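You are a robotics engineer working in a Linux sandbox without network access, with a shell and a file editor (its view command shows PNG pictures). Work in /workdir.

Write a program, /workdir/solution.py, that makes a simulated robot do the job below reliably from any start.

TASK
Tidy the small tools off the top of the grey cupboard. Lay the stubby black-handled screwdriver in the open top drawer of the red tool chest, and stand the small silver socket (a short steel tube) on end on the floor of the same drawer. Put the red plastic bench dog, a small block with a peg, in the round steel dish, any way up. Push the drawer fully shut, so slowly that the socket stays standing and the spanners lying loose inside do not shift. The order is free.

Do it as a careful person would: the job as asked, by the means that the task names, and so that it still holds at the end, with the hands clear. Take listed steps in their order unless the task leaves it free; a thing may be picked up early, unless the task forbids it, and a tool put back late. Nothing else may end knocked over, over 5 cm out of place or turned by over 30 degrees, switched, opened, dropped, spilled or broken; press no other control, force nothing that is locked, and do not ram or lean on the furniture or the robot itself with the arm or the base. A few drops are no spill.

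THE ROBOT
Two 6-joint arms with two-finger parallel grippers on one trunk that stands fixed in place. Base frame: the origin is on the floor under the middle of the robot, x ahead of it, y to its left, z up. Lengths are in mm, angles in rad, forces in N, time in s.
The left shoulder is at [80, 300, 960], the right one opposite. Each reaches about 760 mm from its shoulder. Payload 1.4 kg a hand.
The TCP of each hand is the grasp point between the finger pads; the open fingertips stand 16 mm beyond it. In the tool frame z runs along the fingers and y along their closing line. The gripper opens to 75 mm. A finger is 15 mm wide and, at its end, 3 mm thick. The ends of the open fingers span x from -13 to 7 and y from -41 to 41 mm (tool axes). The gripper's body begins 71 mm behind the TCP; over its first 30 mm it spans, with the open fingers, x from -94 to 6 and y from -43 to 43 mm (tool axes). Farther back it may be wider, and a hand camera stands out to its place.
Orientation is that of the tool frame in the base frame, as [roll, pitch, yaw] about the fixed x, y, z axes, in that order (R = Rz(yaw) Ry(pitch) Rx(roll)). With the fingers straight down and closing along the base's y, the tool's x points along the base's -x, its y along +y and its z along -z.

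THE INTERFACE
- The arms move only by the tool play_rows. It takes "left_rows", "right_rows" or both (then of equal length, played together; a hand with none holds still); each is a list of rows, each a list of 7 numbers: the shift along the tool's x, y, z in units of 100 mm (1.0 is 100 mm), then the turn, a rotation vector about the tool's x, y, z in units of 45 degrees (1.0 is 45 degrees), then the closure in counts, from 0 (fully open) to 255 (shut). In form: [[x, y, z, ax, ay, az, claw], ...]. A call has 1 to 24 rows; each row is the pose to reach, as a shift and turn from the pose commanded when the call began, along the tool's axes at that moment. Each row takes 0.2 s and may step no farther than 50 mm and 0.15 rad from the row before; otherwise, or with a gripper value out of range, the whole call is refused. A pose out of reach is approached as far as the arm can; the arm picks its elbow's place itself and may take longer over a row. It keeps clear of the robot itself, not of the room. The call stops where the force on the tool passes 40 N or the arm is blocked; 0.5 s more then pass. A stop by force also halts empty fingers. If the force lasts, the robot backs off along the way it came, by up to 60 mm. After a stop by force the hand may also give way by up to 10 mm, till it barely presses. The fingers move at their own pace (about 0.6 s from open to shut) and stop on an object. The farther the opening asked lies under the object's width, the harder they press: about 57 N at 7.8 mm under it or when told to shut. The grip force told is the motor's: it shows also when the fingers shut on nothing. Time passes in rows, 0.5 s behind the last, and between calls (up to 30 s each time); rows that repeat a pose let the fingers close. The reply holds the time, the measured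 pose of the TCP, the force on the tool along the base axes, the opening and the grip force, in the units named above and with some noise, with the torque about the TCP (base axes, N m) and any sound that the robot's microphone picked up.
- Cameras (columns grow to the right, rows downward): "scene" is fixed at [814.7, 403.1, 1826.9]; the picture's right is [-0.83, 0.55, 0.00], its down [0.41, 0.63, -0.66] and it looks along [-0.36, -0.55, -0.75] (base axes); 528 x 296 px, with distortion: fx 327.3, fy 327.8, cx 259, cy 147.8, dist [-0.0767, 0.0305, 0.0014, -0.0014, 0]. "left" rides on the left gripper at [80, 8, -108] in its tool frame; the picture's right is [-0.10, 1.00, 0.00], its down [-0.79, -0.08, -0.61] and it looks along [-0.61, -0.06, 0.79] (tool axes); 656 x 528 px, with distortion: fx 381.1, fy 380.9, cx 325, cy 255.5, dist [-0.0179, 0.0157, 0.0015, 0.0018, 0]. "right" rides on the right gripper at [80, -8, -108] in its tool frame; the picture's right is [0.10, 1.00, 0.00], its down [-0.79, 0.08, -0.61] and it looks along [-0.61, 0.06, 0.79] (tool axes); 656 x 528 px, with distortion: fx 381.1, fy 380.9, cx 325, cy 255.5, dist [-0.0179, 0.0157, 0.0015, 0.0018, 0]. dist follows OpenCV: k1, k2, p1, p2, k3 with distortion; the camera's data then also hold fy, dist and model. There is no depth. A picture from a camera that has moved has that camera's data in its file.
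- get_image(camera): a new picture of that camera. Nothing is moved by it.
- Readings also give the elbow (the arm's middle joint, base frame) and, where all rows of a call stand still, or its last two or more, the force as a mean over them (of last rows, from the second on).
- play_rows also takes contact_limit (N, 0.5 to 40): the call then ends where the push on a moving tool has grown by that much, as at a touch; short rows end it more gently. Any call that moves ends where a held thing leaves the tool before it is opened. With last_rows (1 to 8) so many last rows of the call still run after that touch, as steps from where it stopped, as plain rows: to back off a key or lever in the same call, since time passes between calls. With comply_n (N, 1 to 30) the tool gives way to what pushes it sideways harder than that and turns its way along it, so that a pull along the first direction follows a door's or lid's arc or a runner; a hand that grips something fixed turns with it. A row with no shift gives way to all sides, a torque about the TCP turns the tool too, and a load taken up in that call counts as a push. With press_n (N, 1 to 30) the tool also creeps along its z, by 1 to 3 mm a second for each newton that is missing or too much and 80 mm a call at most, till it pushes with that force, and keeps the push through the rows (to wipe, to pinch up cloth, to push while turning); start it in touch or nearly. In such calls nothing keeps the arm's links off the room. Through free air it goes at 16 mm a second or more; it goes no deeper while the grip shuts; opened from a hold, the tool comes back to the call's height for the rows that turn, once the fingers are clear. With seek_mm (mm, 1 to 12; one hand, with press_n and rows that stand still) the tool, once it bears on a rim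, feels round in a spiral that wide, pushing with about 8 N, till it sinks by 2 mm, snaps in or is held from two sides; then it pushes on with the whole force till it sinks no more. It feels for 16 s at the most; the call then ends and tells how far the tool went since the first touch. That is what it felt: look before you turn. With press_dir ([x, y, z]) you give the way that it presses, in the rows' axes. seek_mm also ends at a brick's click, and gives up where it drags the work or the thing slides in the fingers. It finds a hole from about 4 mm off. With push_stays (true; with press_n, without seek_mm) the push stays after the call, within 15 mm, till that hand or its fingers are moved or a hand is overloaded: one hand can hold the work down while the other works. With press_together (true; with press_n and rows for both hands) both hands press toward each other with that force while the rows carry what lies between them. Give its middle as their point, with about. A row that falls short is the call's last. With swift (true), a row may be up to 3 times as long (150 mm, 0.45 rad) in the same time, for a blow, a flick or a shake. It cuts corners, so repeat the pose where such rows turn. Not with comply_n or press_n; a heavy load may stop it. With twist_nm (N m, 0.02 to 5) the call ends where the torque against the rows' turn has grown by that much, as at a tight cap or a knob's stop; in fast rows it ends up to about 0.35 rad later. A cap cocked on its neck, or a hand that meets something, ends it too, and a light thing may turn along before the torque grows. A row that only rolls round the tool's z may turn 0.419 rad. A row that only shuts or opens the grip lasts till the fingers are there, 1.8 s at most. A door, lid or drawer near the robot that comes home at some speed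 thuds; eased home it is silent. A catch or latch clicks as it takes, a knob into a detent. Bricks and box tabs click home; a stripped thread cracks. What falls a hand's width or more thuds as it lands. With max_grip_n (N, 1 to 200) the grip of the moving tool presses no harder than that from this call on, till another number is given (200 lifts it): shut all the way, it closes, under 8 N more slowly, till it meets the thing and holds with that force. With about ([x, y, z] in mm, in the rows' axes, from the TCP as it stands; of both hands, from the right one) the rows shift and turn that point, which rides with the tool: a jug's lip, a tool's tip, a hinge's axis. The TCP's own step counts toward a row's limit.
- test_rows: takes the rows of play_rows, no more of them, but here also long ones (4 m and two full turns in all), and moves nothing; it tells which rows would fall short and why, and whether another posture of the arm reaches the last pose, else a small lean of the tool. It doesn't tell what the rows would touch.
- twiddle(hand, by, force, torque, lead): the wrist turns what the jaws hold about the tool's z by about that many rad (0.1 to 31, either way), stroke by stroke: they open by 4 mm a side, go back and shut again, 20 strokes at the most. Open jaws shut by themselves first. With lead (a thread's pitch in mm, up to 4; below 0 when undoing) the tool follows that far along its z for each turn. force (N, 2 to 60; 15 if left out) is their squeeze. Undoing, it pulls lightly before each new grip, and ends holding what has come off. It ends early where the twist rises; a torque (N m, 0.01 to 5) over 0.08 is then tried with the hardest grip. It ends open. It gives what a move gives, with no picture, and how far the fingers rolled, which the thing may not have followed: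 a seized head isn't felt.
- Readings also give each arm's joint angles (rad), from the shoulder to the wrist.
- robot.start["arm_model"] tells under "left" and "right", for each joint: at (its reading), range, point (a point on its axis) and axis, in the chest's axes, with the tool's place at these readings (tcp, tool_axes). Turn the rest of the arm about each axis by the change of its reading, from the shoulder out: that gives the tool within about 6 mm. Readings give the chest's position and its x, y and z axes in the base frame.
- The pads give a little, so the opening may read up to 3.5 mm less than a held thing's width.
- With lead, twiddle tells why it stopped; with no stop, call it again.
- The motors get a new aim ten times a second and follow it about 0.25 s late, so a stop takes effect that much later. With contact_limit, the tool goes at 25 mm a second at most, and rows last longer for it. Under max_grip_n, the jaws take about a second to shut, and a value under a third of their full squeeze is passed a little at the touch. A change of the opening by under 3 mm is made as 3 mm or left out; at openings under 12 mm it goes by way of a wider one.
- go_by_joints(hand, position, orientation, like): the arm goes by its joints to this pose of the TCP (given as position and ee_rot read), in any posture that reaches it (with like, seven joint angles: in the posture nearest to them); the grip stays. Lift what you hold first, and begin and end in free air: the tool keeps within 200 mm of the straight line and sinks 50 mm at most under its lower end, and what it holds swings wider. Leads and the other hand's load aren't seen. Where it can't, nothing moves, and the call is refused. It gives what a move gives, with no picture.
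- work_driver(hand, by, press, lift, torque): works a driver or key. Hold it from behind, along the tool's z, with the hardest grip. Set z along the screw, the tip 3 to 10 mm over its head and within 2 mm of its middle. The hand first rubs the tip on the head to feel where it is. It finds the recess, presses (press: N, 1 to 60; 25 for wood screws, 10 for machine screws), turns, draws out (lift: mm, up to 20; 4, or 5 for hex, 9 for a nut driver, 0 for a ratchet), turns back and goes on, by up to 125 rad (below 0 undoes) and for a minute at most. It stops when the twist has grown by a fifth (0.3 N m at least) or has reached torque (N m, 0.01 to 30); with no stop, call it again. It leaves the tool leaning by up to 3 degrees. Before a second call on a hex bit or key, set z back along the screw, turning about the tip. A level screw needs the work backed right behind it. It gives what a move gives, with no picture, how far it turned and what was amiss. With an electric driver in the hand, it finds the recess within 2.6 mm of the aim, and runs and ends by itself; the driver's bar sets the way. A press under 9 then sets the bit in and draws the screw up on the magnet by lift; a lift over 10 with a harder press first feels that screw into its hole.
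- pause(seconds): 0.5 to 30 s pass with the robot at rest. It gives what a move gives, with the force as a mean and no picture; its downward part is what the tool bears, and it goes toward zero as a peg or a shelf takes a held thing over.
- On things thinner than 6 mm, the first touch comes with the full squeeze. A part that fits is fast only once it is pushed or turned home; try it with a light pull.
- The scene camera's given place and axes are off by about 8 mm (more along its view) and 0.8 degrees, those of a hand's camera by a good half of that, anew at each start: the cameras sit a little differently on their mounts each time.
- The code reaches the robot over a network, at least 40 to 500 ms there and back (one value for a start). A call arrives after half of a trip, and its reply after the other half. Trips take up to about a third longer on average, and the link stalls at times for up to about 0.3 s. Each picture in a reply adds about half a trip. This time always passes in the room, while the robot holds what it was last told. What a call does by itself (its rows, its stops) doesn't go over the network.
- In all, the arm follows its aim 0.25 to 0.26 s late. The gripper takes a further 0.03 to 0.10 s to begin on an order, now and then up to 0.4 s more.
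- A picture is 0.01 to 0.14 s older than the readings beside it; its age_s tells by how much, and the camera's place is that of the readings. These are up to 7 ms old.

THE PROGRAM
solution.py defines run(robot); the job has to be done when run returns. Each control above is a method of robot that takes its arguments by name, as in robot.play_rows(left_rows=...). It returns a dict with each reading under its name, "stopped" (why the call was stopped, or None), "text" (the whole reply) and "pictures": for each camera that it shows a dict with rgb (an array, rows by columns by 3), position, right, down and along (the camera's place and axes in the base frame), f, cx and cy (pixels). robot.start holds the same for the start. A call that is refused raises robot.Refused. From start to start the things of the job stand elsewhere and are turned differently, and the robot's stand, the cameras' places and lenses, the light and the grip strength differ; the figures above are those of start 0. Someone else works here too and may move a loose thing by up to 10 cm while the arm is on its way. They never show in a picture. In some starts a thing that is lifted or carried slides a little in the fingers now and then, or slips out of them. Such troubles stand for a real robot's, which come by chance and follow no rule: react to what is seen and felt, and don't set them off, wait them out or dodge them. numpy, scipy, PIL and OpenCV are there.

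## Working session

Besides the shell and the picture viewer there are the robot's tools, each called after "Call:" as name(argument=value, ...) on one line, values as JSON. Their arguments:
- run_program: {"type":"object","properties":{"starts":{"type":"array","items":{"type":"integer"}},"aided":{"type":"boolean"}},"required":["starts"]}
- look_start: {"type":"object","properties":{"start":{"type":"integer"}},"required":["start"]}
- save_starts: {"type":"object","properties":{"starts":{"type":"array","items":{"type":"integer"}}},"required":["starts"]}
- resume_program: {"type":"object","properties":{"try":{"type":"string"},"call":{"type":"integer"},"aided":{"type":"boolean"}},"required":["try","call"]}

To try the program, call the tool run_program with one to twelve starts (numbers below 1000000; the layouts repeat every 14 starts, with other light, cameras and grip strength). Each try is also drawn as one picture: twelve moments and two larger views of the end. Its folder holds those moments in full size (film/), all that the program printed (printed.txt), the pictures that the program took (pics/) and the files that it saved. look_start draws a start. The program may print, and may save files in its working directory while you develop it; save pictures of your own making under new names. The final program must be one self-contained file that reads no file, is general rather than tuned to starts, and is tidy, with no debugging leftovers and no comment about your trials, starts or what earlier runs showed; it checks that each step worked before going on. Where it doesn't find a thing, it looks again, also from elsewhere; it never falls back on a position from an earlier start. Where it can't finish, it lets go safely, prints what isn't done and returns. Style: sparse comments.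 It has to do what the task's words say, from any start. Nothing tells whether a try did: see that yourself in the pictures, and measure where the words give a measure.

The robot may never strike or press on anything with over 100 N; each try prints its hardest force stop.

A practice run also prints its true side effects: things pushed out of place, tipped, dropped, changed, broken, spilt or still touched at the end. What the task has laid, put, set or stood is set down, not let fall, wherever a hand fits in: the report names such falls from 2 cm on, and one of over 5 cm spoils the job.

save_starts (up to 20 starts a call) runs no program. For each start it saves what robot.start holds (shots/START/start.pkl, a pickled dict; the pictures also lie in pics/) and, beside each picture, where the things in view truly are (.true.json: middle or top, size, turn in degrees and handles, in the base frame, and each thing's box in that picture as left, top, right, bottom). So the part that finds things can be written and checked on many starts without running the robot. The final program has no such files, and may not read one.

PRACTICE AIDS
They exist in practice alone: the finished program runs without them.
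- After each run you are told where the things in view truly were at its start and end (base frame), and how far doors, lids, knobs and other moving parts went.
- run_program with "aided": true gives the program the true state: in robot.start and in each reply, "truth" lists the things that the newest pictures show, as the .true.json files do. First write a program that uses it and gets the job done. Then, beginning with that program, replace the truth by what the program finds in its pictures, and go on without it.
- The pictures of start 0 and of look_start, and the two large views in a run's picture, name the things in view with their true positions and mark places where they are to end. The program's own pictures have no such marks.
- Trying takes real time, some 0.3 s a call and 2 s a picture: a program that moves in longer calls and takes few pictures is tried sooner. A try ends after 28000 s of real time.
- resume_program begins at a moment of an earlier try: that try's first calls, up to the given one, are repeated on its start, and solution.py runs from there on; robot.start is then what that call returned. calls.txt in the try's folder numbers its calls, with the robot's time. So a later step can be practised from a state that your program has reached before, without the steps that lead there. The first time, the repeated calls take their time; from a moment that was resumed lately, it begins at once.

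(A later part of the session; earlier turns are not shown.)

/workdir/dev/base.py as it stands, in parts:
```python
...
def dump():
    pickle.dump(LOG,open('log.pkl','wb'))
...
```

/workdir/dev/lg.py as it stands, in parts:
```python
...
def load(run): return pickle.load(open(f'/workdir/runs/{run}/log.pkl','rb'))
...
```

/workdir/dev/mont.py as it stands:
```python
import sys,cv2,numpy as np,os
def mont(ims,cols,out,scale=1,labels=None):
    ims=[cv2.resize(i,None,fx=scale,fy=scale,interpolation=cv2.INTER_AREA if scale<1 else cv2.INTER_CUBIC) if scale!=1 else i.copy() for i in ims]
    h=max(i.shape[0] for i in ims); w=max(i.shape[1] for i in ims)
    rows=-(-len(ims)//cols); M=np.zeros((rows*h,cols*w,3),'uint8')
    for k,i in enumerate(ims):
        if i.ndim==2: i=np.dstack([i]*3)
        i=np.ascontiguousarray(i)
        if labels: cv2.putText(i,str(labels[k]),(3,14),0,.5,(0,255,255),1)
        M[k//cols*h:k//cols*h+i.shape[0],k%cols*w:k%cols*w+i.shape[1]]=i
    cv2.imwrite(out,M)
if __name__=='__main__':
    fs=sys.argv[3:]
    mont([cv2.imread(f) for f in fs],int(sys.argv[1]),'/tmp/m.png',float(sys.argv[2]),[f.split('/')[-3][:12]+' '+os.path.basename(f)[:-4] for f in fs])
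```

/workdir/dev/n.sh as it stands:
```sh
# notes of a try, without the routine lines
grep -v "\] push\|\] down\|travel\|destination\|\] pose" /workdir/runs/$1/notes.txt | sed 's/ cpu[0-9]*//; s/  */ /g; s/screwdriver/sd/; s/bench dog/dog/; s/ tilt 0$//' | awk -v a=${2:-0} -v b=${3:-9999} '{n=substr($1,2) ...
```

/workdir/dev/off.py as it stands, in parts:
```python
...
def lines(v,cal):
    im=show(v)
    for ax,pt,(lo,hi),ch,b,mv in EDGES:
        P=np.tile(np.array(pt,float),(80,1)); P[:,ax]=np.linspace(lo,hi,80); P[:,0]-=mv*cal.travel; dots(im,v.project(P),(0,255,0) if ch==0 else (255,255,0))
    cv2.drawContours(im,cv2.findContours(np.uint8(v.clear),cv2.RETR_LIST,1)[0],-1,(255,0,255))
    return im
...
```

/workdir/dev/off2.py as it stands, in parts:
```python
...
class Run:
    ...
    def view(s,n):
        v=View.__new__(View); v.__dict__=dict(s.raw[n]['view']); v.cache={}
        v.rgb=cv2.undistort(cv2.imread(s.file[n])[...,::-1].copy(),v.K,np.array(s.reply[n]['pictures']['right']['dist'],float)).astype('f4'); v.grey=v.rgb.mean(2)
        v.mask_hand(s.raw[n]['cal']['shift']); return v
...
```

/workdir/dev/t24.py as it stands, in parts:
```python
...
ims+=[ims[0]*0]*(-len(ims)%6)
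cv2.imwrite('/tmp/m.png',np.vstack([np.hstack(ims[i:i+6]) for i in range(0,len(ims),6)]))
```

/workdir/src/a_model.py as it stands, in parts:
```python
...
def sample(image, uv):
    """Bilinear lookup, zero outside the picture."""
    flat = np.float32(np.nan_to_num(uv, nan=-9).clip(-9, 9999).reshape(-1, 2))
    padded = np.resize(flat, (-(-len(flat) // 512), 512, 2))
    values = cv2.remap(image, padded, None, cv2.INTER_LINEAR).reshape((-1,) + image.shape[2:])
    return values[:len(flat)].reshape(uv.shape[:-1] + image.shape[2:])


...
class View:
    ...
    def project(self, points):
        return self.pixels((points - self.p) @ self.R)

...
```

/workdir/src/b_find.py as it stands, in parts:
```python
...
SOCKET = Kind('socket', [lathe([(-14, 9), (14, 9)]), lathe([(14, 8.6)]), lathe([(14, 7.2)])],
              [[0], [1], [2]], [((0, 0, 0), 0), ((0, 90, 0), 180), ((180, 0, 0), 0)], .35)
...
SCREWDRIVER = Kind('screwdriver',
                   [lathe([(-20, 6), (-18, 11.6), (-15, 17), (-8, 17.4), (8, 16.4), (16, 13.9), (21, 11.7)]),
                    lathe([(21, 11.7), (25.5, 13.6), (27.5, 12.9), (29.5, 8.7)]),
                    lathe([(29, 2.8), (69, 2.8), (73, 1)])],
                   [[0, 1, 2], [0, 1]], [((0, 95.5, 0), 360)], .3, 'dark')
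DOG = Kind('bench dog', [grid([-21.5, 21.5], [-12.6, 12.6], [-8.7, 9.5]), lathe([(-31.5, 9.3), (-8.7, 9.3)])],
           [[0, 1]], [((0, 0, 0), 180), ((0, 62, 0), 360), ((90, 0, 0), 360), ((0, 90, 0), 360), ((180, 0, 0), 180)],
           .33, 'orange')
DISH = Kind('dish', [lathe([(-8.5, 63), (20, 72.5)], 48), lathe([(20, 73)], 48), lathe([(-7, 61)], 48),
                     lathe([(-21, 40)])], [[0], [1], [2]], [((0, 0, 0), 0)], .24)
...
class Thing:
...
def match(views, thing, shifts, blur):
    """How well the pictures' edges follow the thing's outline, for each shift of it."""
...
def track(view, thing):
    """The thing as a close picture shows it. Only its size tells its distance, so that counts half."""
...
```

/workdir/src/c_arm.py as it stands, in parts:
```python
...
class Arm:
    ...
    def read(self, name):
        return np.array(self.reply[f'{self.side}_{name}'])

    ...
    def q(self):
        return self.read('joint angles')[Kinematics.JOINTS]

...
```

Call:
run_program(starts=[115,114,112], aided=true)

```text
start 115: the program ran to its end; ended at 505 s after 252 calls; force stops 0; side effects: none; picture: runs/025_start115/film.png
truly, at the start (base frame, mm): thirteen millimetre socket middle [514.0, -282.0, 914.0], turned -127.0 degrees; top tool chest drawer inside top [409.0, -700.0, 852.0], turned -90.0 degrees; stubby screwdriver middle [659.0, -213.0, 916.0], turned -119.0 degrees; bench dog middle [555.0, -22.0, 920.0], turned 87.0 degrees; steel parts dish middle [537.0, 128.0, 921.0], turned 105.0 degrees; top tool chest drawer middle [319.0, -700.0, 872.0], slid to 250.0 (shut 0.0, open 375.0); ten millimetre spanner middle [299.0, -469.0, 855.0], turned 81.0 degrees; measuring jug middle [588.0, 349.0, 972.0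], turned -120.0 degrees; twelve millimetre spanner middle [359.0, -650.0, 856.0], turned -179.0 degrees; shop towel middle [627.0, -551.0, 961.0], its own corners [[764.0, -396.0, 961.0], [483.0, -413.0, 961.0], [495.0, -697.0, 962.0], [776.0, -680.0, 961.0]], 100% lying open; fourteen millimetre spanner middle [359.0, -735.0, 856.0], turned -180.0 degrees; left cupboard door middle [457.0, 245.0, 470.0], turned to 0.0 degrees (shut 0.0, open 105.0)
truly, at the end (base frame, mm): thirteen millimetre socket middle [514.0, -282.0, 914.0], turned -127.0 degrees; bench dog middle [539.0, 130.0, 935.0], turned 126.0 degrees; steel parts dish middle [537.0, 128.0, 921.0], turned 105.0 degrees; top tool chest drawer middle [569.0, -700.0, 872.0], slid to -0.0 (shut 0.0, open 375.0); shop towel middle [627.0, -551.0, 961.0], its own corners [[764.0, -396.0, 961.0], [483.0, -413.0, 961.0], [495.0, -697.0, 962.0], [776.0, -680.0, 961.0]], 100% lying open; measuring jug middle [588.0, 349.0, 972.0], turned -120.0 degrees; second tool chest drawer middle [569.0, -700.0, 779.0], slid to 0.0 (shut 0.0, open 375.0); third tool chest drawer middle [569.0, -700.0, 685.0], slid to 0.0 (shut 0.0, open 375.0); left cupboard door middle [457.0, 245.0, 470.0], turned to 0.0 degrees (shut 0.0, open 105.0)
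truly, parts that move: top tool chest drawer slides from 0 (shut) to 375 (open) mm: 250 at the start, -0 to 250 on the way, -0 at the end; left cupboard door turns from 0 (shut) to 105 (open) degrees: 0 at the start, 0 to 0 on the way, 0 at the end; bottom right parts cabinet drawer slides from 0 (shut) to 125 (open) mm: 0 at the start, 0 to 0 on the way, 0 at the end; bottom third parts cabinet drawer slides from 0 (shut) to 125 (open) mm: 0 at the start, 0 to 0 on the way, 0 at the end; bottom second parts cabinet drawer slides from 0 (shut) to 125 (open) mm: 0 at the start, 0 to 0 on the way, 0 at the end; third right parts cabinet drawer slides from 0 (shut) to 125 (open) mm: 0 at the start, 0 to 0 on the way, 0 at the end; third third parts cabinet drawer slides from 0 (shut) to 125 (open) mm: 0 at the start, 0 to 0 on the way, 0 at the end; third second parts cabinet drawer slides from 0 (shut) to 125 (open) mm: 0 at the start, 0 to 0 on the way, 0 at the end
Not done: the socket did not get to its place

start 114: the program ran to its end; ended at 415 s after 190 calls; force stops 0; side effects: none; picture: runs/025_start114/film.png
truly, at the start (base frame, mm): thirteen millimetre socket middle [511.0, -151.0, 914.0], turned -166.0 degrees; top tool chest drawer inside top [459.0, -700.0, 852.0], turned -90.0 degrees; stubby screwdriver middle [663.0, -216.0, 916.0], turned 109.0 degrees; bench dog middle [697.0, -35.0, 920.0], turned 71.0 degrees; steel parts dish middle [624.0, 80.0, 921.0], turned 180.0 degrees; top tool chest drawer middle [369.0, -700.0, 872.0], slid to 250.0 (shut 0.0, open 375.0); measuring jug middle [682.0, 290.0, 972.0], turned -120.0 degrees; twelve millimetre spanner middle [409.0, -650.0, 856.0], turned -179.0 degrees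; left cupboard door middle [507.0, 245.0, 470.0], turned to 0.0 degrees (shut 0.0, open 105.0); fourteen millimetre spanner middle [409.0, -735.0, 856.0], turned -180.0 degrees; motor oil bottle middle [828.0, 350.0, 1011.0], turned -90.0 degrees
truly, at the end (base frame, mm): bench dog middle [614.0, 54.0, 931.0], turned 9.0 degrees; steel parts dish middle [624.0, 80.0, 921.0], turned 180.0 degrees; top tool chest drawer middle [619.0, -700.0, 872.0], slid to -0.0 (shut 0.0, open 375.0); shop towel middle [677.0, -551.0, 961.0], its own corners [[814.0, -396.0, 961.0], [533.0, -413.0, 961.0], [545.0, -697.0, 962.0], [826.0, -680.0, 961.0]], 100% lying open; measuring jug middle [682.0, 290.0, 972.0], turned -120.0 degrees; second tool chest drawer middle [619.0, -700.0, 779.0], slid to 0.0 (shut 0.0, open 375.0); third tool chest drawer middle [619.0, -700.0, 685.0], slid to 0.0 (shut 0.0, open 375.0); left cupboard door middle [507.0, 245.0, 470.0], turned to 0.0 degrees (shut 0.0, open 105.0); motor oil bottle middle [828.0, 350.0, 1011.0], turned -90.0 degrees
truly, parts that move: top tool chest drawer slides from 0 (shut) to 375 (open) mm: 250 at the start, -0 to 250 on the way, -0 at the end; left cupboard door turns from 0 (shut) to 105 (open) degrees: 0 at the start, 0 to 0 on the way, 0 at the end; bottom right parts cabinet drawer slides from 0 (shut) to 125 (open) mm: 0 at the start, 0 to 0 on the way, 0 at the end; bottom third parts cabinet drawer slides from 0 (shut) to 125 (open) mm: 0 at the start, 0 to 0 on the way, 0 at the end; third right parts cabinet drawer slides from 0 (shut) to 125 (open) mm: 0 at the start, 0 to 0 on the way, 0 at the end; bottom second parts cabinet drawer slides from 0 (shut) to 125 (open) mm: 0 at the start, 0 to 0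 on the way, 0 at the end; third third parts cabinet drawer slides from 0 (shut) to 125 (open) mm: 0 at the start, 0 to 0 on the way, 0 at the end; third second parts cabinet drawer slides from 0 (shut) to 125 (open) mm: 0 at the start, 0 to 0 on the way, 0 at the end

start 112: the program ran to its end; ended at 267 s after 151 calls; force stops 0; side effects: none; picture: runs/025_start112/film.png
truly, at the start (base frame, mm): thirteen millimetre socket middle [519.0, -277.0, 914.0], turned -14.0 degrees; top tool chest drawer inside top [459.0, -750.0, 852.0], turned -90.0 degrees; stubby screwdriver middle [676.0, -233.0, 916.0], turned 27.0 degrees; bench dog middle [522.0, -202.0, 920.0], turned -118.0 degrees; steel parts dish middle [587.0, -10.0, 921.0], turned 1.0 degrees; top tool chest drawer middle [369.0, -750.0, 872.0], slid to 250.0 (shut 0.0, open 375.0); ten millimetre spanner middle [317.0, -506.0, 855.0], turned -36.0 degrees; measuring jug middle [671.0, 240.0, 972.0], turned -120.0 degrees; twelve millimetre spanner middle [409.0, -700.0, 856.0], turned -179.0 degrees; fourteen millimetre spanner middle [409.0, -785.0, 856.0], turned -180.0 degrees; seventeen millimetre spanner middle [409.0, -870.0, 857.0], turned 178.0 degrees; left cupboard door middle [507.0, 195.0, 470.0], turned to 0.0 degrees (shut 0.0, open 105.0)
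truly, at the end (base frame, mm): bench dog middle [590.0, -15.0, 935.0], turned -160.0 degrees; steel parts dish middle [587.0, -10.0, 921.0], turned 1.0 degrees; top tool chest drawer middle [619.0, -750.0, 872.0], slid to -0.0 (shut 0.0, open 375.0); shop towel middle [677.0, -601.0, 961.0], its own corners [[814.0, -446.0, 961.0], [533.0, -463.0, 961.0], [545.0, -747.0, 962.0], [826.0, -730.0, 961.0]], 100% lying open; measuring jug middle [671.0, 240.0, 972.0], turned -120.0 degrees; second tool chest drawer middle [619.0, -750.0, 779.0], slid to 0.0 (shut 0.0, open 375.0); left cupboard door middle [507.0, 195.0, 470.0], turned to 0.0 degrees (shut 0.0, open 105.0)
truly, parts that move: top tool chest drawer slides from 0 (shut) to 375 (open) mm: 250 at the start, -0 to 250 on the way, -0 at the end; left cupboard door turns from 0 (shut) to 105 (open) degrees: 0 at the start, 0 to 0 on the way, 0 at the end; second tool chest drawer slides from 0 (shut) to 375 (open) mm: 0 at the start, 0 to 0 on the way, 0 at the end; bottom right parts cabinet drawer slides from 0 (shut) to 125 (open) mm: 0 at the start, 0 to 0 on the way, 0 at the end; bottom third parts cabinet drawer slides from 0 (shut) to 125 (open) mm: 0 at the start, 0 to 0 on the way, 0 at the end; bottom second parts cabinet drawer slides from 0 (shut) to 125 (open) mm: 0 at the start, 0 to 0 on the way, 0 at the end; third right parts cabinet drawer slides from 0 (shut) to 125 (open) mm: 0 at the start, 0 to 0 on the way, 0 at the end; third third parts cabinet drawer slides from 0 (shut) to 125 (open) mm: 0 at the start, 0 to 0 on the way, 0 at the end
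```

```bash
cd /workdir; sh dev/n.sh 025_start115 10 130; echo ------; sh dev/n.sh 025_start114 0 175
```

```text
[12 18s] located 0.40251887325904623 114.93740000223553 244.67636380598856 [ 0.1 -0.32 -0.24 -1.24 0.34 -0.75 0.18 -0.12 -0.07 0.2
[16 25s] found dish 0.38 [582.7 71.2 924.8] yaw 0 rest 0 err [-4.3 -6.8 3.8]
[16 25s] found dog 0.63 [604.2 -72.6 932.1] yaw 85 rest 0 err [-0.8 -0.6 1.1]
[16 25s] found sd 0.58 [ 717.8 -241.4 916.8] yaw 239 rest 0 err [-4.2 -0.2 -1.6]
[16 25s] found socket 0.52 [ 563.8 -331.1 914. ] yaw 0 rest 0 err [-0.2 0.9 0. ]
[18 40s] found sd 0.52 [ 717.2 -241.6 917.1] yaw 239 rest 0 err [-4.8 -0.4 -1.4]
[18 40s] grasp sd True 5.65 34.3 64.3 [-0.74 0. -0.67] [ 2.14 -0.77 3.05] skew -15
[20 52s] track sd 0.52 [ 720.8 -244.1 916.1] yaw 239 rest 0 err [-1.3 -2.9 -2.3]
[23 55s] track sd 0.50 [ 721. -243.6 915.7] yaw 239 rest 0 err [-1.1 -2.3 -2.8]
[23 55s] miss 36 [-4.74 -0.37 35.77]
[25 57s] track sd 0.48 [ 720.1 -241.2 916.7] yaw 239 rest 0 err [-2. 0.1 -1.7]
[25 57s] miss 20 [ 0.83 5.08 22.12]
[27 59s] track sd 0.48 [ 720.6 -241.6 916.8] yaw 239 rest 0 err [-1.5 -0.3 -1.6]
[27 59s] miss 8 [ 0.55 -1.71 8.5 ]
[29 61s] track sd 0.48 [ 719.6 -241.2 917.4] yaw 239 rest 0 err [-2.5 0.1 -1. ]
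[29 61s] miss 0 [ 1. 1.7 -0.67]
[30 63s] gripped 37.4
[31 66s] lifted 37.4 [-4.57 0.28 28.62]
[32 70s] arrived 37.4
[45 90s] found sd 0.52 [ 588.4 -231.7 918.3] yaw 198 rest 0 err [-2.8 -1.5 -0.2] tilt 22
[45 90s] grasp sd True 0.68 34.3 64.3 [-0.31 0. -0.95] [ 2.93 -0. 1.35] skew 0
[47 98s] track sd 0.53 [ 589. -230.1 920.2] yaw 198 rest 0 err [-2.1 0.1 1.7] tilt 22
[50 101s] track sd 0.50 [ 588.1 -229. 919.7] yaw 198 rest 0 err [-3.1 1.2 1.2] tilt 22
[50 101s] miss 36 [ 2.44 1.49 39.33]
[52 104s] track sd 0.47 [ 588.7 -227.8 920.7] yaw 198 rest 0 err [-2.4 2.3 2.3] tilt 22
[52 104s] miss 20 [-1.57 1.91 18.58]
[54 106s] track sd 0.45 [ 588.2 -228. 920.8] yaw 198 rest 0 err [-2.9 2.2 2.3] tilt 22
[54 106s] miss 8 [0.87 1.41 8.9 ]
[56 107s] track sd 0.42 [ 587.5 -228.1 919.1] yaw 198 rest 0 err [-3.6 2.1 0.7] tilt 22
[56 107s] miss 0 [ 1.08 -0.42 1.3 ]
[57 110s] gripped 35.5
[58 112s] lifted 35.5 [-2.05 2.74 36.02]
[60 122s] arrived 35.5
[75 145s] found sd 0.30 [ 395.8 -621.2 868.7] yaw 191 rest 0 err [-1.2 2.9 -1.7] tilt 22
[77 150s] found socket 0.40 [ 563.7 -330.9 913.1] yaw 0 rest 0 err [-0.3 1.1 -0.9]
[77 150s] grasp socket True 0.16 18 48 [-0.26 0. -0.97] [2.07 0. 9.73] skew 0
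[79 154s] track socket 0.33 [ 564. -331.5 913.3] yaw 0 rest 0 err [-0. 0.5 -0.7]
[81 156s] found socket 0.38 [ 561.2 -339. 909.4] yaw 88 rest 1 err [-2.8 -7. -4.6]
[85 164s] found socket 0.51 [ 562.3 -331.1 914.3] yaw 0 rest 0 err [-1.7 0.9 0.3]
[85 164s] grasp socket True 0.04 18 48 [-0.21 0. -0.98] [1.66 0. 7.83] skew 0
[87 172s] track socket 0.33 [ 562.5 -331.4 915. ] yaw 0 rest 0 err [-1.5 0.6 1. ]
[89 175s] found socket 0.37 [ 563.3 -331.3 913.6] yaw 0 rest 0 err [-0.7 0.7 -0.3]
[93 183s] found socket 0.52 [ 562.3 -331.5 913.7] yaw 0 rest 0 err [-1.7 0.5 -0.3]
[93 183s] grasp socket True 0.11 18 48 [-0.21 0. -0.98] [1.66 0. 7.83] skew 0
[95 190s] track socket 0.32 [ 563.3 -331.4 913.7] yaw 0 rest 0 err [-0.7 0.6 -0.3]
[97 194s] found socket 0.40 [ 563. -331.3 913.9] yaw 0 rest 0 err [-1. 0.7 -0.1]
[97 194s] grasp socket True 0.08 18 48 [-0.21 0. -0.98] [1.66 0. 7.83] skew 0
[99 197s] track socket 0.35 [ 563.3 -331.6 913.6] yaw 0 rest 0 err [-0.7 0.4 -0.4]
[101 201s] found socket 0.37 [ 561.2 -339.2 909.6] yaw 88 rest 1 err [-2.8 -7.2 -4.4]
[105 209s] found socket 0.52 [ 561.9 -331.5 914.4] yaw 0 rest 0 err [-2.1 0.5 0.4]
[105 209s] grasp socket True 0.03 18 48 [-0.26 0. -0.97] [2.07 0. 7.73] skew 0
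[107 216s] track socket 0.36 [ 562.5 -331.4 914.9] yaw 0 rest 0 err [-1.5 0.6 0.9]
[109 219s] found socket 0.35 [ 574.8 -339.6 909. ] yaw 88 rest 1 err [10.8 -7.6 -5. ]
[113 226s] found socket 0.52 [ 562.3 -331.3 914.1] yaw 0 rest 0 err [-1.7 0.7 0.1]
[113 226s] grasp socket True 0.06 18 48 [-0.21 0. -0.98] [1.66 0. 7.83] skew 0
[115 234s] track socket 0.33 [ 563.2 -331.5 914.3] yaw 0 rest 0 err [-0.8 0.5 0.3]
[117 237s] found socket 0.39 [ 563. -331.5 913.9] yaw 0 rest 0 err [-1. 0.5 -0.1]
[117 237s] grasp socket True 0.08 18 48 [-0.21 0. -0.98] [1.66 0. 7.83] skew 0
[119 240s] track socket 0.34 [ 563. -331.5 913.9] yaw 0 rest 0 err [-1. 0.5 -0.1]
[121 243s] found socket 0.40 [ 563. -331.5 913.9] yaw 0 rest 0 err [-1. 0.5 -0.1]
[121 243s] grasp socket True 0.08 18 48 [-0.21 0. -0.98] [1.66 0. 7.83] skew 0
[123 246s] track socket 0.34 [ 563. -331.5 914.4] yaw 0 rest 0 err [-1. 0.5 0.4]
[123 246s] FAILED the socket did not get to its place 
[125 251s] found dog 0.60 [605.5 -72.7 929.4] yaw 86 rest 0 err [ 0.5 -0.7 -1.6]
[125 251s] grasp dog True 1.71 43 73 [-0.63 0. -0.78] [0. 0. 0.] skew 0
[127 257s] track dog 0.62 [607.4 -71.2 931.9] yaw 86 rest 0 err [2.4 0.8 0.9]
[130 260s] track dog 0.62 [608. -71.8 932.5] yaw 86 rest 0 err [3. 0.2 1.5]
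[130 260s] miss 36 [-3.47 -1.5 36.01]
------
[12 20s] located 0.3202677687778053 132.76845050329422 222.58307478053004 [ -0.93 0.17 -0.07 2.36 -1.9 1.97 0.36 0.16 0.01 -0.21 -
[16 29s] found dish 0.42 [621.1 24.3 922.8] yaw 0 rest 0 err [-2.9 -5.7 1.8]
[16 29s] found dog 0.67 [695.5 -86.2 931.5] yaw 69 rest 0 err [-1.5 -1.2 0.5]
[16 29s] found sd 0.60 [ 667.5 -290.4 917.3] yaw 110 rest 0 err [-4.2 -0.5 -1.1]
[16 29s] found socket 0.64 [ 511. -201.2 913.9] yaw 0 rest 0 err [ 0. -0.2 -0.1]
[18 45s] found sd 0.53 [ 666.6 -292.1 918.1] yaw 110 rest 0 err [-5.1 -2.2 -0.3]
[18 45s] grasp sd True 5.79 34.3 64.3 [-0.8 0.13 -0.58] [2.01 0.73 2.89] skew 14
[20 60s] track sd 0.52 [ 672.3 -285.2 917. ] yaw 110 rest 0 err [ 0.6 4.6 -1.4]
[23 65s] track sd 0.52 [ 671.7 -285.5 917. ] yaw 110 rest 0 err [-0. 4.4 -1.5]
[23 65s] miss 36 [ 6.78 -4.24 45.06]
[25 68s] track sd 0.49 [ 671.7 -286.2 916.9] yaw 110 rest 0 err [ 0. 3.6 -1.5]
[25 68s] miss 20 [ 0.6 1.4 19.28]
[27 70s] track sd 0.51 [ 671.7 -286.6 915.5] yaw 110 rest 0 err [-0. 3.3 -2.9]
[27 70s] miss 8 [-2.15 1.04 6.23]
[29 72s] track sd 0.51 [ 672.1 -286.7 916.1] yaw 110 rest 0 err [ 0.4 3.2 -2.3]
[29 72s] miss 0 [ 5.33 -1.89 3.03]
[31 75s] track sd 0.48 [ 672. -285.6 914.8] yaw 110 rest 0 err [ 0.3 4.2 -3.7]
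[31 75s] miss 0 [ 1.73 -0.09 0.9 ]
[32 77s] gripped 37.1
[33 79s] lifted 37.1 [-2.55 0.81 27.13]
[35 87s] arrived 37.1
[50 113s] found sd 0.56 [ 598.8 -270. 917.4] yaw 188 rest 0 err [-3.4 -0.5 -1. ]
[50 113s] grasp sd True 1.37 34.3 64.3 [-0.54 0. -0.84] [2.66 0. 0.61] skew 0
[52 128s] track sd 0.57 [ 600.3 -270.2 917.9] yaw 188 rest 0 err [-1.8 -0.7 -0.6]
[55 132s] track sd 0.58 [ 600.7 -269.7 918.9] yaw 188 rest 0 err [-1.4 -0.3 0.4]
[55 132s] miss 36 [-3.75 -0.74 33.41]
[57 134s] track sd 0.58 [ 600.8 -270.1 918. ] yaw 188 rest 0 err [-1.4 -0.6 -0.5]
[57 134s] miss 20 [ 0.53 -1.17 23.21]
[59 137s] track sd 0.55 [ 600.7 -270.9 917.5] yaw 188 rest 0 err [-1.4 -1.5 -0.9]
[59 137s] miss 8 [-2.5 -1.09 6.74]
[61 139s] track sd 0.57 [ 601.3 -272.2 917.5] yaw 188 rest 0 err [-0.8 -2.8 -1. ]
[61 139s] miss 0 [ 1.12 -1.43 0.89]
[62 142s] gripped 34.7
[63 144s] lifted 34.7 [ 1.29 0.42 35.49]
[65 155s] arrived 34.7
[80 180s] found sd 0.33 [ 407.9 -625.6 868.3] yaw 139 rest 0 err [-2.3 0. -3.2]
[82 187s] found socket 0.52 [ 512.2 -200.2 912.5] yaw 0 rest 0 err [ 1.2 0.8 -1.5]
[82 187s] grasp socket True 0.22 18 48 [-0.26 0. -0.97] [ 2.07 -0. 9.73] skew 0
[84 192s] track socket 0.57 [ 511.4 -200.5 913. ] yaw 0 rest 0 err [ 0.4 0.5 -1. ]
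[87 196s] track socket 0.55 [ 510.4 -201.2 913.8] yaw 0 rest 0 err [-0.6 -0.2 -0.2]
[87 196s] miss 36 [ 1.62 -0.4 35.57]
[89 198s] track socket 0.50 [ 510. -201.4 913.7] yaw 0 rest 0 err [-1. -0.4 -0.3]
[89 198s] miss 20 [ 3.74 -0.68 21.9 ]
[91 201s] track socket 0.52 [ 511.7 -201. 912.5] yaw 0 rest 0 err [ 0.7 -0. -1.5]
[91 201s] miss 8 [-1.96 -0.58 9.36]
[93 203s] track socket 0.54 [ 513.1 -200.2 913.4] yaw 0 rest 0 err [ 2.1 0.8 -0.6]
[93 203s] miss 0 [-2.35 -0.63 -1.83]
[94 206s] gripped 17.2
[95 209s] lifted 17.2 [-1.05 -1.4 38.01]
[97 218s] arrived 17.2
[112 242s] found socket 0.58 [ 381.7 -503.4 867.2] yaw 0 rest 0 err [-1.3 -0.4 1.2]
[115 251s] found dog 0.68 [704.7 -78.7 931.3] yaw 71 rest 0 err [7.7 6.3 0.3]
[115 251s] grasp dog True 6.52 27 57 [-0.81 -0.26 -0.53] [-9.32 4. 12.38] skew -15
[117 262s] track dog 0.56 [701.3 -79.4 928.8] yaw 71 rest 0 err [ 4.3 5.6 -2.2]
[120 267s] track dog 0.58 [699. -79.6 929. ] yaw 71 rest 0 err [ 2. 5.4 -2. ]
[120 267s] miss 36 [-2.4 0.42 34.83]
[122 269s] track dog 0.54 [699. -79.8 930.5] yaw 71 rest 0 err [ 2. 5.2 -0.5]
[122 269s] miss 20 [ 1.24 3.26 21.51]
[124 272s] track dog 0.55 [699.9 -78.7 929.7] yaw 71 rest 0 err [ 2.9 6.3 -1.3]
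[124 272s] miss 8 [ 0.26 -0.03 8.68]
[126 274s] track dog 0.55 [699.3 -79. 930.7] yaw 71 rest 0 err [ 2.3 6. -0.3]
[126 274s] miss 0 [ 0.62 -1.18 -0.84]
[127 276s] gripped 26.9
[128 278s] lifted 26.9 [-6.74 -3.36 16.02]
[129 282s] arrived 26.9
[130 282s] track dish 0.31 [620.9 27.3 919.9] yaw 0 rest 0 err [-3.1 -2.7 -1.1]
[150 317s] found dog 0.39 [599.7 -2. 935.6] yaw 191 rest 1 err [-4.7 -4.2 -0.5] tilt 60
[171 376s] handle 26.5
```

```bash
cd /workdir && ls -d runs/*/log.pkl | wc -l && cat > dev/t27.py <<'E'
import re,sys,os
exec(open('/workdir/dev/off2.py').read())
from multiprocessing import Pool
K={'socket':SOCKET,'screwdriver':SCREWDRIVER,'bench dog':DOG,'dish':DISH}
def one(name):
    out=[]
    try: R=Run(name)
    except Exception as e: return out
    rng=np.random.default_rng(1); lines=open(f'/workdir/runs/{name}/notes.txt').read().split('\n')
    for i,l in enumerate(lines):
        m=re.match(r'\[(\d+) .*?\] track (socket|screwdriver|bench dog|dish) (-?[\d.]+) \[(.*?)\] yaw (-?\d+) rest (\d)',l)
        if not m: continue
        n,kind,sc,p,yaw,rest=int(m[1]),K[m[2]],float(m[3]),np.array(m[4].split(),float),float(m[5]),int(m[6])
        hover=not (i+1<len(lines) and '] miss' in lines[i+1])
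        if n not in R.raw or p[2]<900: continue
        taken=(i+2<len(lines) and any('] miss' in x for x in lines[i+1:i+4]))
        neg=[]
        if hover and kind is not DISH:
            try: v=R.view(n)
            except Exception: continue
            for _ in range(40):
                a=rng.uniform(0,6.3); q=p+rng.uniform(45 if kind is SOCKET else 75,100)*np.array([np.cos(a),np.sin(a),0])
                if q[0]<520 or q[1]<-335 or not sample(v.clear,v.project(q))>.9: continue
                t=track(v,Thing(kind,q,yaw,rest)); d=(t.p-q)@v.R
                neg.append((t.score,np.linalg.norm(t.p-q)))
                if len(neg)==6: break
        out.append((name,n,m[2],rest,hover,taken,sc,neg))
    return out
if __name__=='__main__':
    names=[os.path.basename(os.path.dirname(f)) for f in sorted(glob.glob('/workdir/runs/*/log.pkl')) if int(f.split('/')[-2][:3])>=12]
    res=sum(Pool(os.cpu_count()).map(one,names),[]); pickle.dump(res,open('/tmp/t27.pkl','wb'))
    np.set_printoptions(precision=2)
    for k in K:
        print(k)
        print('  hover taken',np.percentile([r[6] for r in res if r[2]==k and r[4] and r[5]] or [0],[0,5,25,50,100]),sum(r[2]==k and r[4] and r[5] for r in res))
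        print('  hover refused',[(r[0][:3]+r[0][9:],r[1],r[6]) for r in res if r[2]==k and r[4] and not r[5] and k!='dish' and not r[0].startswith('025_start115')])
        print('  closing',np.percentile([r[6] for r in res if r[2]==k and not r[4]] or [0],[0,5,25,50,100]))
        neg=np.array(sum([r[7] for r in res if r[2]==k],[]))
        if len(neg): print('  empty',len(neg),np.percentile(neg[:,0],[50,75,90,95,99,100]),'dist',np.percentile(neg[:,1],[5,10,25,50]))
        if k=='dish': print('  dish',np.percentile([r[6] for r in res if r[2]==k],[0,5,25,50,100]))
E
nproc; time OMP_NUM_THREADS=1 python3 dev/t27.py
```

```text
52
2
socket
  hover taken [0.3  0.41 0.42 0.51 0.63] 27
  hover refused [('01611', 88, 0.16), ('01611', 92, 0.15), ('01622', 129, 0.06), ('01738', 136, 0.04), ('01838', 25, 0.31), ('01838', 31, 0.33), ('01838', 37, 0.28), ('01838', 43, 0.29), ('01838', 49, 0.4), ('01838', 55, 0.3), ('01838', 61, 0.32), ('01838', 67, 0.27), ('020102', 84, 0.05), ('020109', 82, 0.03)]
  closing [0.19 0.35 0.42 0.48 0.61]
  empty 341 [0.04 0.09 0.16 0.19 0.43 0.54] dist [ 4.83  6.93  9.8  13.93]
screwdriver
  hover taken [0.41 0.47 0.51 0.53 0.64] 36
  hover refused [('01731', 20, 0.04), ('020107', 20, 0.11), ('020108', 20, 0.11), ('02213', 22, 0.4), ('02213', 25, 0.37), ('02213', 28, 0.22), ('0226', 21, 0.56), ('0226', 24, 0.47), ('0226', 27, 0.48)]
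  closing [0.35 0.43 0.47 0.51 0.65]
  empty 270 [0.06 0.1  0.14 0.17 0.23 0.29] dist [ 0.    4.39  9.01 13.69]
bench dog
  hover taken [0.53 0.53 0.56 0.58 0.68] 29
  hover refused [('0166', 97, 0.2), ('020103', 54, 0.08), ('020105', 53, 0.13), ('0216', 28, 0.5), ('0216', 31, 0.26), ('0216', 34, 0.3), ('0216', 46, 0.62), ('0216', 49, 0.63), ('0216', 52, 0.66), ('0216', 60, 0.58), ('0216', 63, 0.12), ('0216', 66, 0.07), ('02213', 38, 0.59), ('02213', 41, 0.31), ('02213', 44, 0.1), ('02213', 57, 0.59), ('02213', 60, 0.59), ('02213', 63, 0.33), ('0226', 37, 0.52), ('0226', 40, 0.51), ('0226', 43, 0.18), ('0226', 57, 0.49), ('0226', 60, 0.52), ('0226', 63, 0.22), ('0236', 28, 0.61), ('0236', 30, 0.56), ('0236', 33, 0.22)]
  closing [0.35 0.49 0.54 0.57 0.68]
  empty 336 [0.11 0.15 0.2  0.23 0.29 0.3 ] dist [ 5.63  7.71 11.02 14.5 ]
dish
  hover taken [0. 0. 0. 0. 0.] 0
  hover refused []
  closing [0. 0. 0. 0. 0.]
  dish [0.16 0.19 0.27 0.29 0.43]
real	0m20.001s
user	0m35.651s
sys	0m1.464s
```

```bash
cd /workdir && python3 - <<'E'
import pickle,numpy as np
res=pickle.load(open('/tmp/t27.pkl','rb'))
for r in res:
    if r[2]=='socket':
        for s,d in r[7]:
            if s>.19: print(r[0],r[1],'rest',r[3],'true',r[6],'empty',round(float(s),2),round(d,1))
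print(sorted((r[6],r[0][:3]+r[0][9:],r[3]) for r in res if r[2]=='socket' and not r[4])[:14])
E
python3 - <<'E'
import cv2, numpy as np, glob
fs=sorted(glob.glob('/workdir/runs/024_start112/film/*'))
print([f.split('/')[-1] for f in fs])
fs=sorted(glob.glob('/workdir/runs/024_start112/pics/*_right.png'))
print([f.split('/')[-1][:3] for f in fs])
E
cat runs/024_start112/calls.txt | awk '/get_image/{printf "%s:%s ", $1,$2}'
```

```text
016_start11 88 rest 1 true 0.16 empty 0.23 3.5
016_start11 92 rest 1 true 0.15 empty 0.21 15.6
017_start31 123 rest 0 true 0.42 empty 0.21 10.5
017_start38 136 rest 0 true 0.04 empty 0.28 16.8
017_start38 136 rest 0 true 0.04 empty 0.26 13.9
017_start38 167 rest 1 true 0.49 empty 0.35 17.2
017_start38 167 rest 1 true 0.49 empty 0.36 17.4
017_start38 196 rest 1 true 0.42 empty 0.31 20.5
018_start38 61 rest 1 true 0.32 empty 0.2 20.1
019_start38 68 rest 1 true 0.46 empty 0.28 10.1
020_start102 84 rest 0 true 0.05 empty 0.52 17.5
020_start102 84 rest 0 true 0.05 empty 0.54 7.7
020_start103 94 rest 0 true 0.41 empty 0.19 16.6
020_start109 82 rest 0 true 0.03 empty 0.48 10.1
020_start109 82 rest 0 true 0.03 empty 0.53 3.5
025_start112 54 rest 0 true 0.54 empty 0.2 3.8
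025_start112 54 rest 0 true 0.54 empty 0.22 17.2
[(0.19, '01938', 1), (0.23, '01938', 1), (0.26, '01938', 1), (0.3, '01938', 1), (0.32, '01938', 1), (0.34, '01938', 1), (0.35, '01938', 1), (0.35, '01938', 1), (0.36, '01738', 1), (0.36, '01738', 1), (0.36, '01938', 1), (0.36, '020107', 0), (0.37, '01737', 0), (0.37, '01737', 0)]
['00_0s.png', '01_22s.png', '02_58s.png', '03_82s.png', '04_98s.png', '05_123s.png', '06_148s.png', '07_178s.png', '08_213s.png', '09_247s.png', '10_294s.png', '11_344s.png']
['000', '005', '007', '009', '012', '014', '017', '019', '022', '025', '027', '030', '032', '035', '038', '040', '043', '045', '050', '070', '073', '076', '078', '080', '083', '089', '105', '108', '110', '113', '116', '118', '120', '126', '143', '146', '149', '152', '154', '156', '158', '163', '176']
4:5.5 6:7.4 8:9.4 10:13.7 12:15.9 14:21.9 16:24.0 18:43.3 20:52.8 22:56.3 24:58.5 26:61.5 28:75.7 31:78.9 33:80.4 35:81.8 37:83.1 41:91.1 57:112.6 59:123.1 62:126.2 64:127.8 66:129.3 68:130.7 73:143.8 87:163.3 89:168.5 91:173.8 94:177.0 96:178.5 98:179.9 100:181.0 105:195.3 120:215.6 123:222.7 125:229.8 128:232.7 130:234.4 132:235.9 134:237.3 138:246.7 150:265.9 
```

View /workdir/runs/024_start112/film.png

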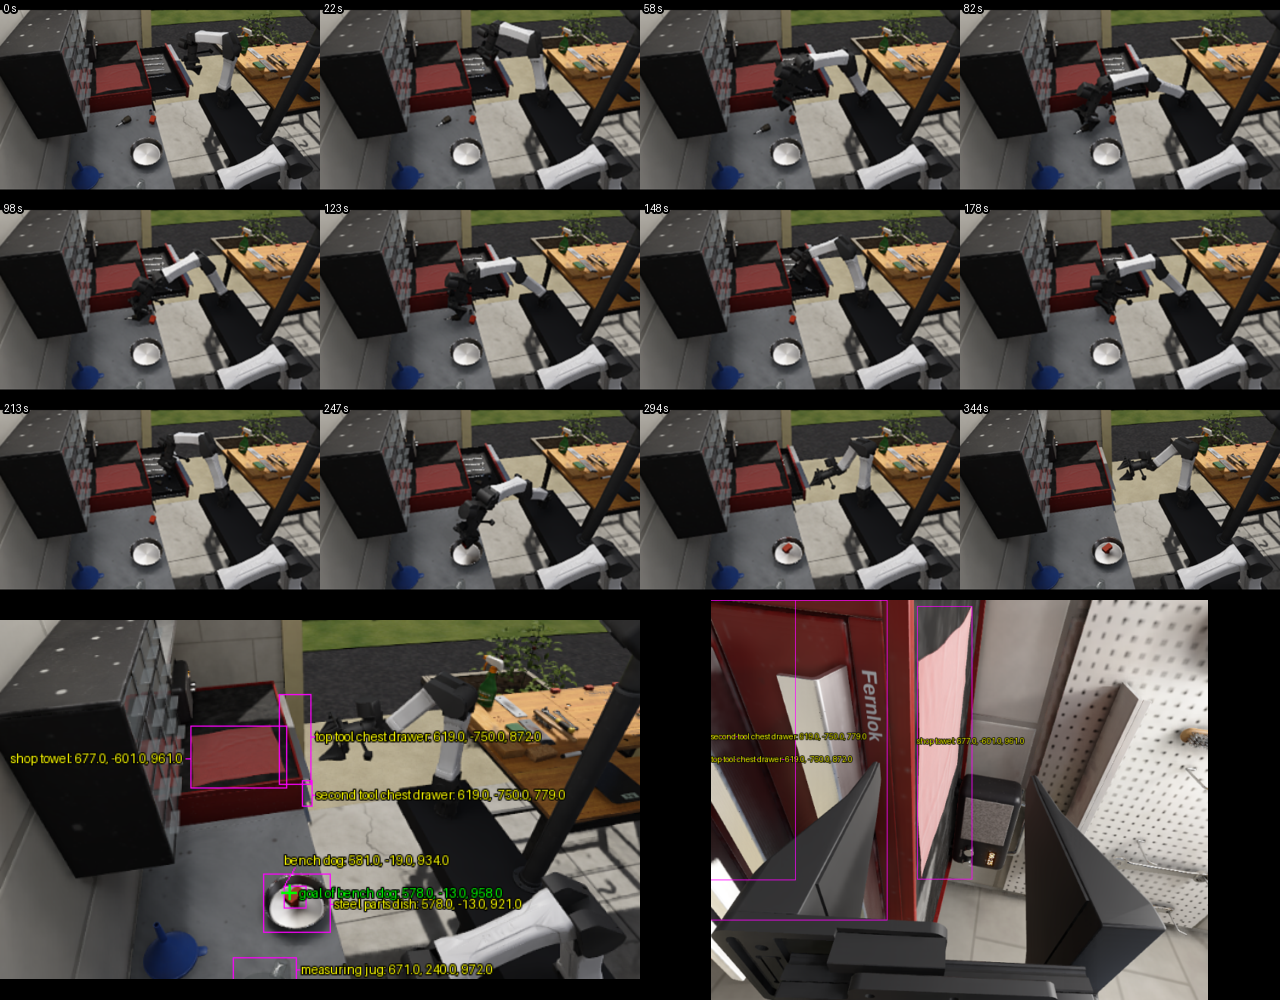

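```bash
cd /workdir && python3 - <<'E'
import cv2, numpy as np, glob
fs=sorted(glob.glob('/workdir/runs/024_start112/film/*'))
ims=[]
for f in fs[2:]:
    im=cv2.imread(f); h,w=im.shape[:2]; s=w/320
    c=im[int(95*s):int(170*s),int(105*s):int(185*s)]; c=cv2.resize(c,(320,300),interpolation=cv2.INTER_CUBIC)
    cv2.line(c,(0,200),(320,200),(0,255,0),1); cv2.line(c,(168,0),(168,300),(0,255,0),1); cv2.putText(c,f.split('/')[-1],(3,18),0,.6,(0,255,255),2); ims.append(c)
top=np.vstack([np.hstack(ims[:5]),np.hstack(ims[5:])])
b=np.hstack([cv2.resize(cv2.imread(f'/workdir/runs/024_start112/pics/{n}_right.png'),(400,322)) for n in ('146','158','163','176')])
cv2.imwrite('/tmp/m.png',np.vstack([top,b]))
E
sed -n 136,152p runs/024_start112/calls.txt | tr '\n' '|'; sh dev/n.sh 025_start112 85 125; grep "down" runs/025_start112/notes.txt | tail -8
```

```text
136 241.1 s play_rows|137 246.6 s play_rows|138 246.7 s get_image|139 248.0 s play_rows|140 249.8 s play_rows|141 250.9 s play_rows|142 252.1 s play_rows|143 253.2 s play_rows|144 254.6 s play_rows|145 256.6 s play_rows|146 258.4 s play_rows|147 260.5 s play_rows|148 263.1 s play_rows|149 265.9 s play_rows|150 265.9 s get_image|151 268.8 s play_rows|152 274.0 s play_rows|[85 149s] found dog 0.67 [ 522.5 -202.3 931.2] yaw 61 rest 0 err [ 0.5 -0.3 0.2]
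[85 149s] grasp dog True 0.45 27 57 [-0.41 0. -0.91] [0. 0. 0.] skew 0
[87 155s] track dog 0.59 [ 522.1 -202.5 930.7] yaw 61 rest 0 err [ 0.1 -0.5 -0.3]
[90 158s] track dog 0.60 [ 522.3 -202.1 930.7] yaw 61 rest 0 err [ 0.3 -0.1 -0.3]
[90 158s] miss 36 [ 0.19 0.63 38.16]
[92 160s] track dog 0.57 [ 521.5 -200.4 931.2] yaw 61 rest 0 err [-0.5 1.6 0.2]
[92 160s] miss 20 [-2.1 4.23 22.51]
[94 161s] track dog 0.59 [ 521. -201.3 933.1] yaw 61 rest 0 err [-1. 0.7 2.1]
[94 161s] miss 8 [-0.18 0.06 4.75]
[96 163s] track dog 0.58 [ 521.7 -201.3 932.7] yaw 61 rest 0 err [-0.3 0.7 1.7]
[96 163s] miss 0 [ 1.48 -0.67 1.34]
[97 164s] gripped 27.2
[98 166s] lifted 27.2 [-2.7 1.02 37.78]
[99 172s] arrived 27.2
[100 172s] track dish 0.36 [580.8 -7.8 925.2] yaw 0 rest 0 err [-6.2 2.2 4.2]
[112 190s] found dog 0.60 [589.5 -16.8 944.8] yaw 20 rest 0 err [-0.5 -1.8 -1.2]
[71 126s cpu30] down [ 0.1 -0.1  8.7] [-0.1  0.4  1.2]
[72 127s cpu30] down [ 0.3 -0.3  4.1] [ 0.6 -1.3  1.3]
[73 128s cpu30] down [-0.6 -0.6  1.8] [1.2 0.7 2.3]
[74 130s cpu30] down [ 0.1 -0.1  1.8] [ 2.1 -0.8  3.6]
[75 131s cpu30] down [-0.8 -0.3  1.3] [ 2.1 -3.9  6.1]
[103 176s cpu36] down [-1.3 -0.2 -2.6] [2.5 0.4 0.4]
[104 177s cpu36] down [-0.8  0.1 -3.1] [-0.2 -0.1 -1. ]
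[105 178s cpu36] down [-0.6  0.9 -2.9] [7.8 4.7 2.1]
```

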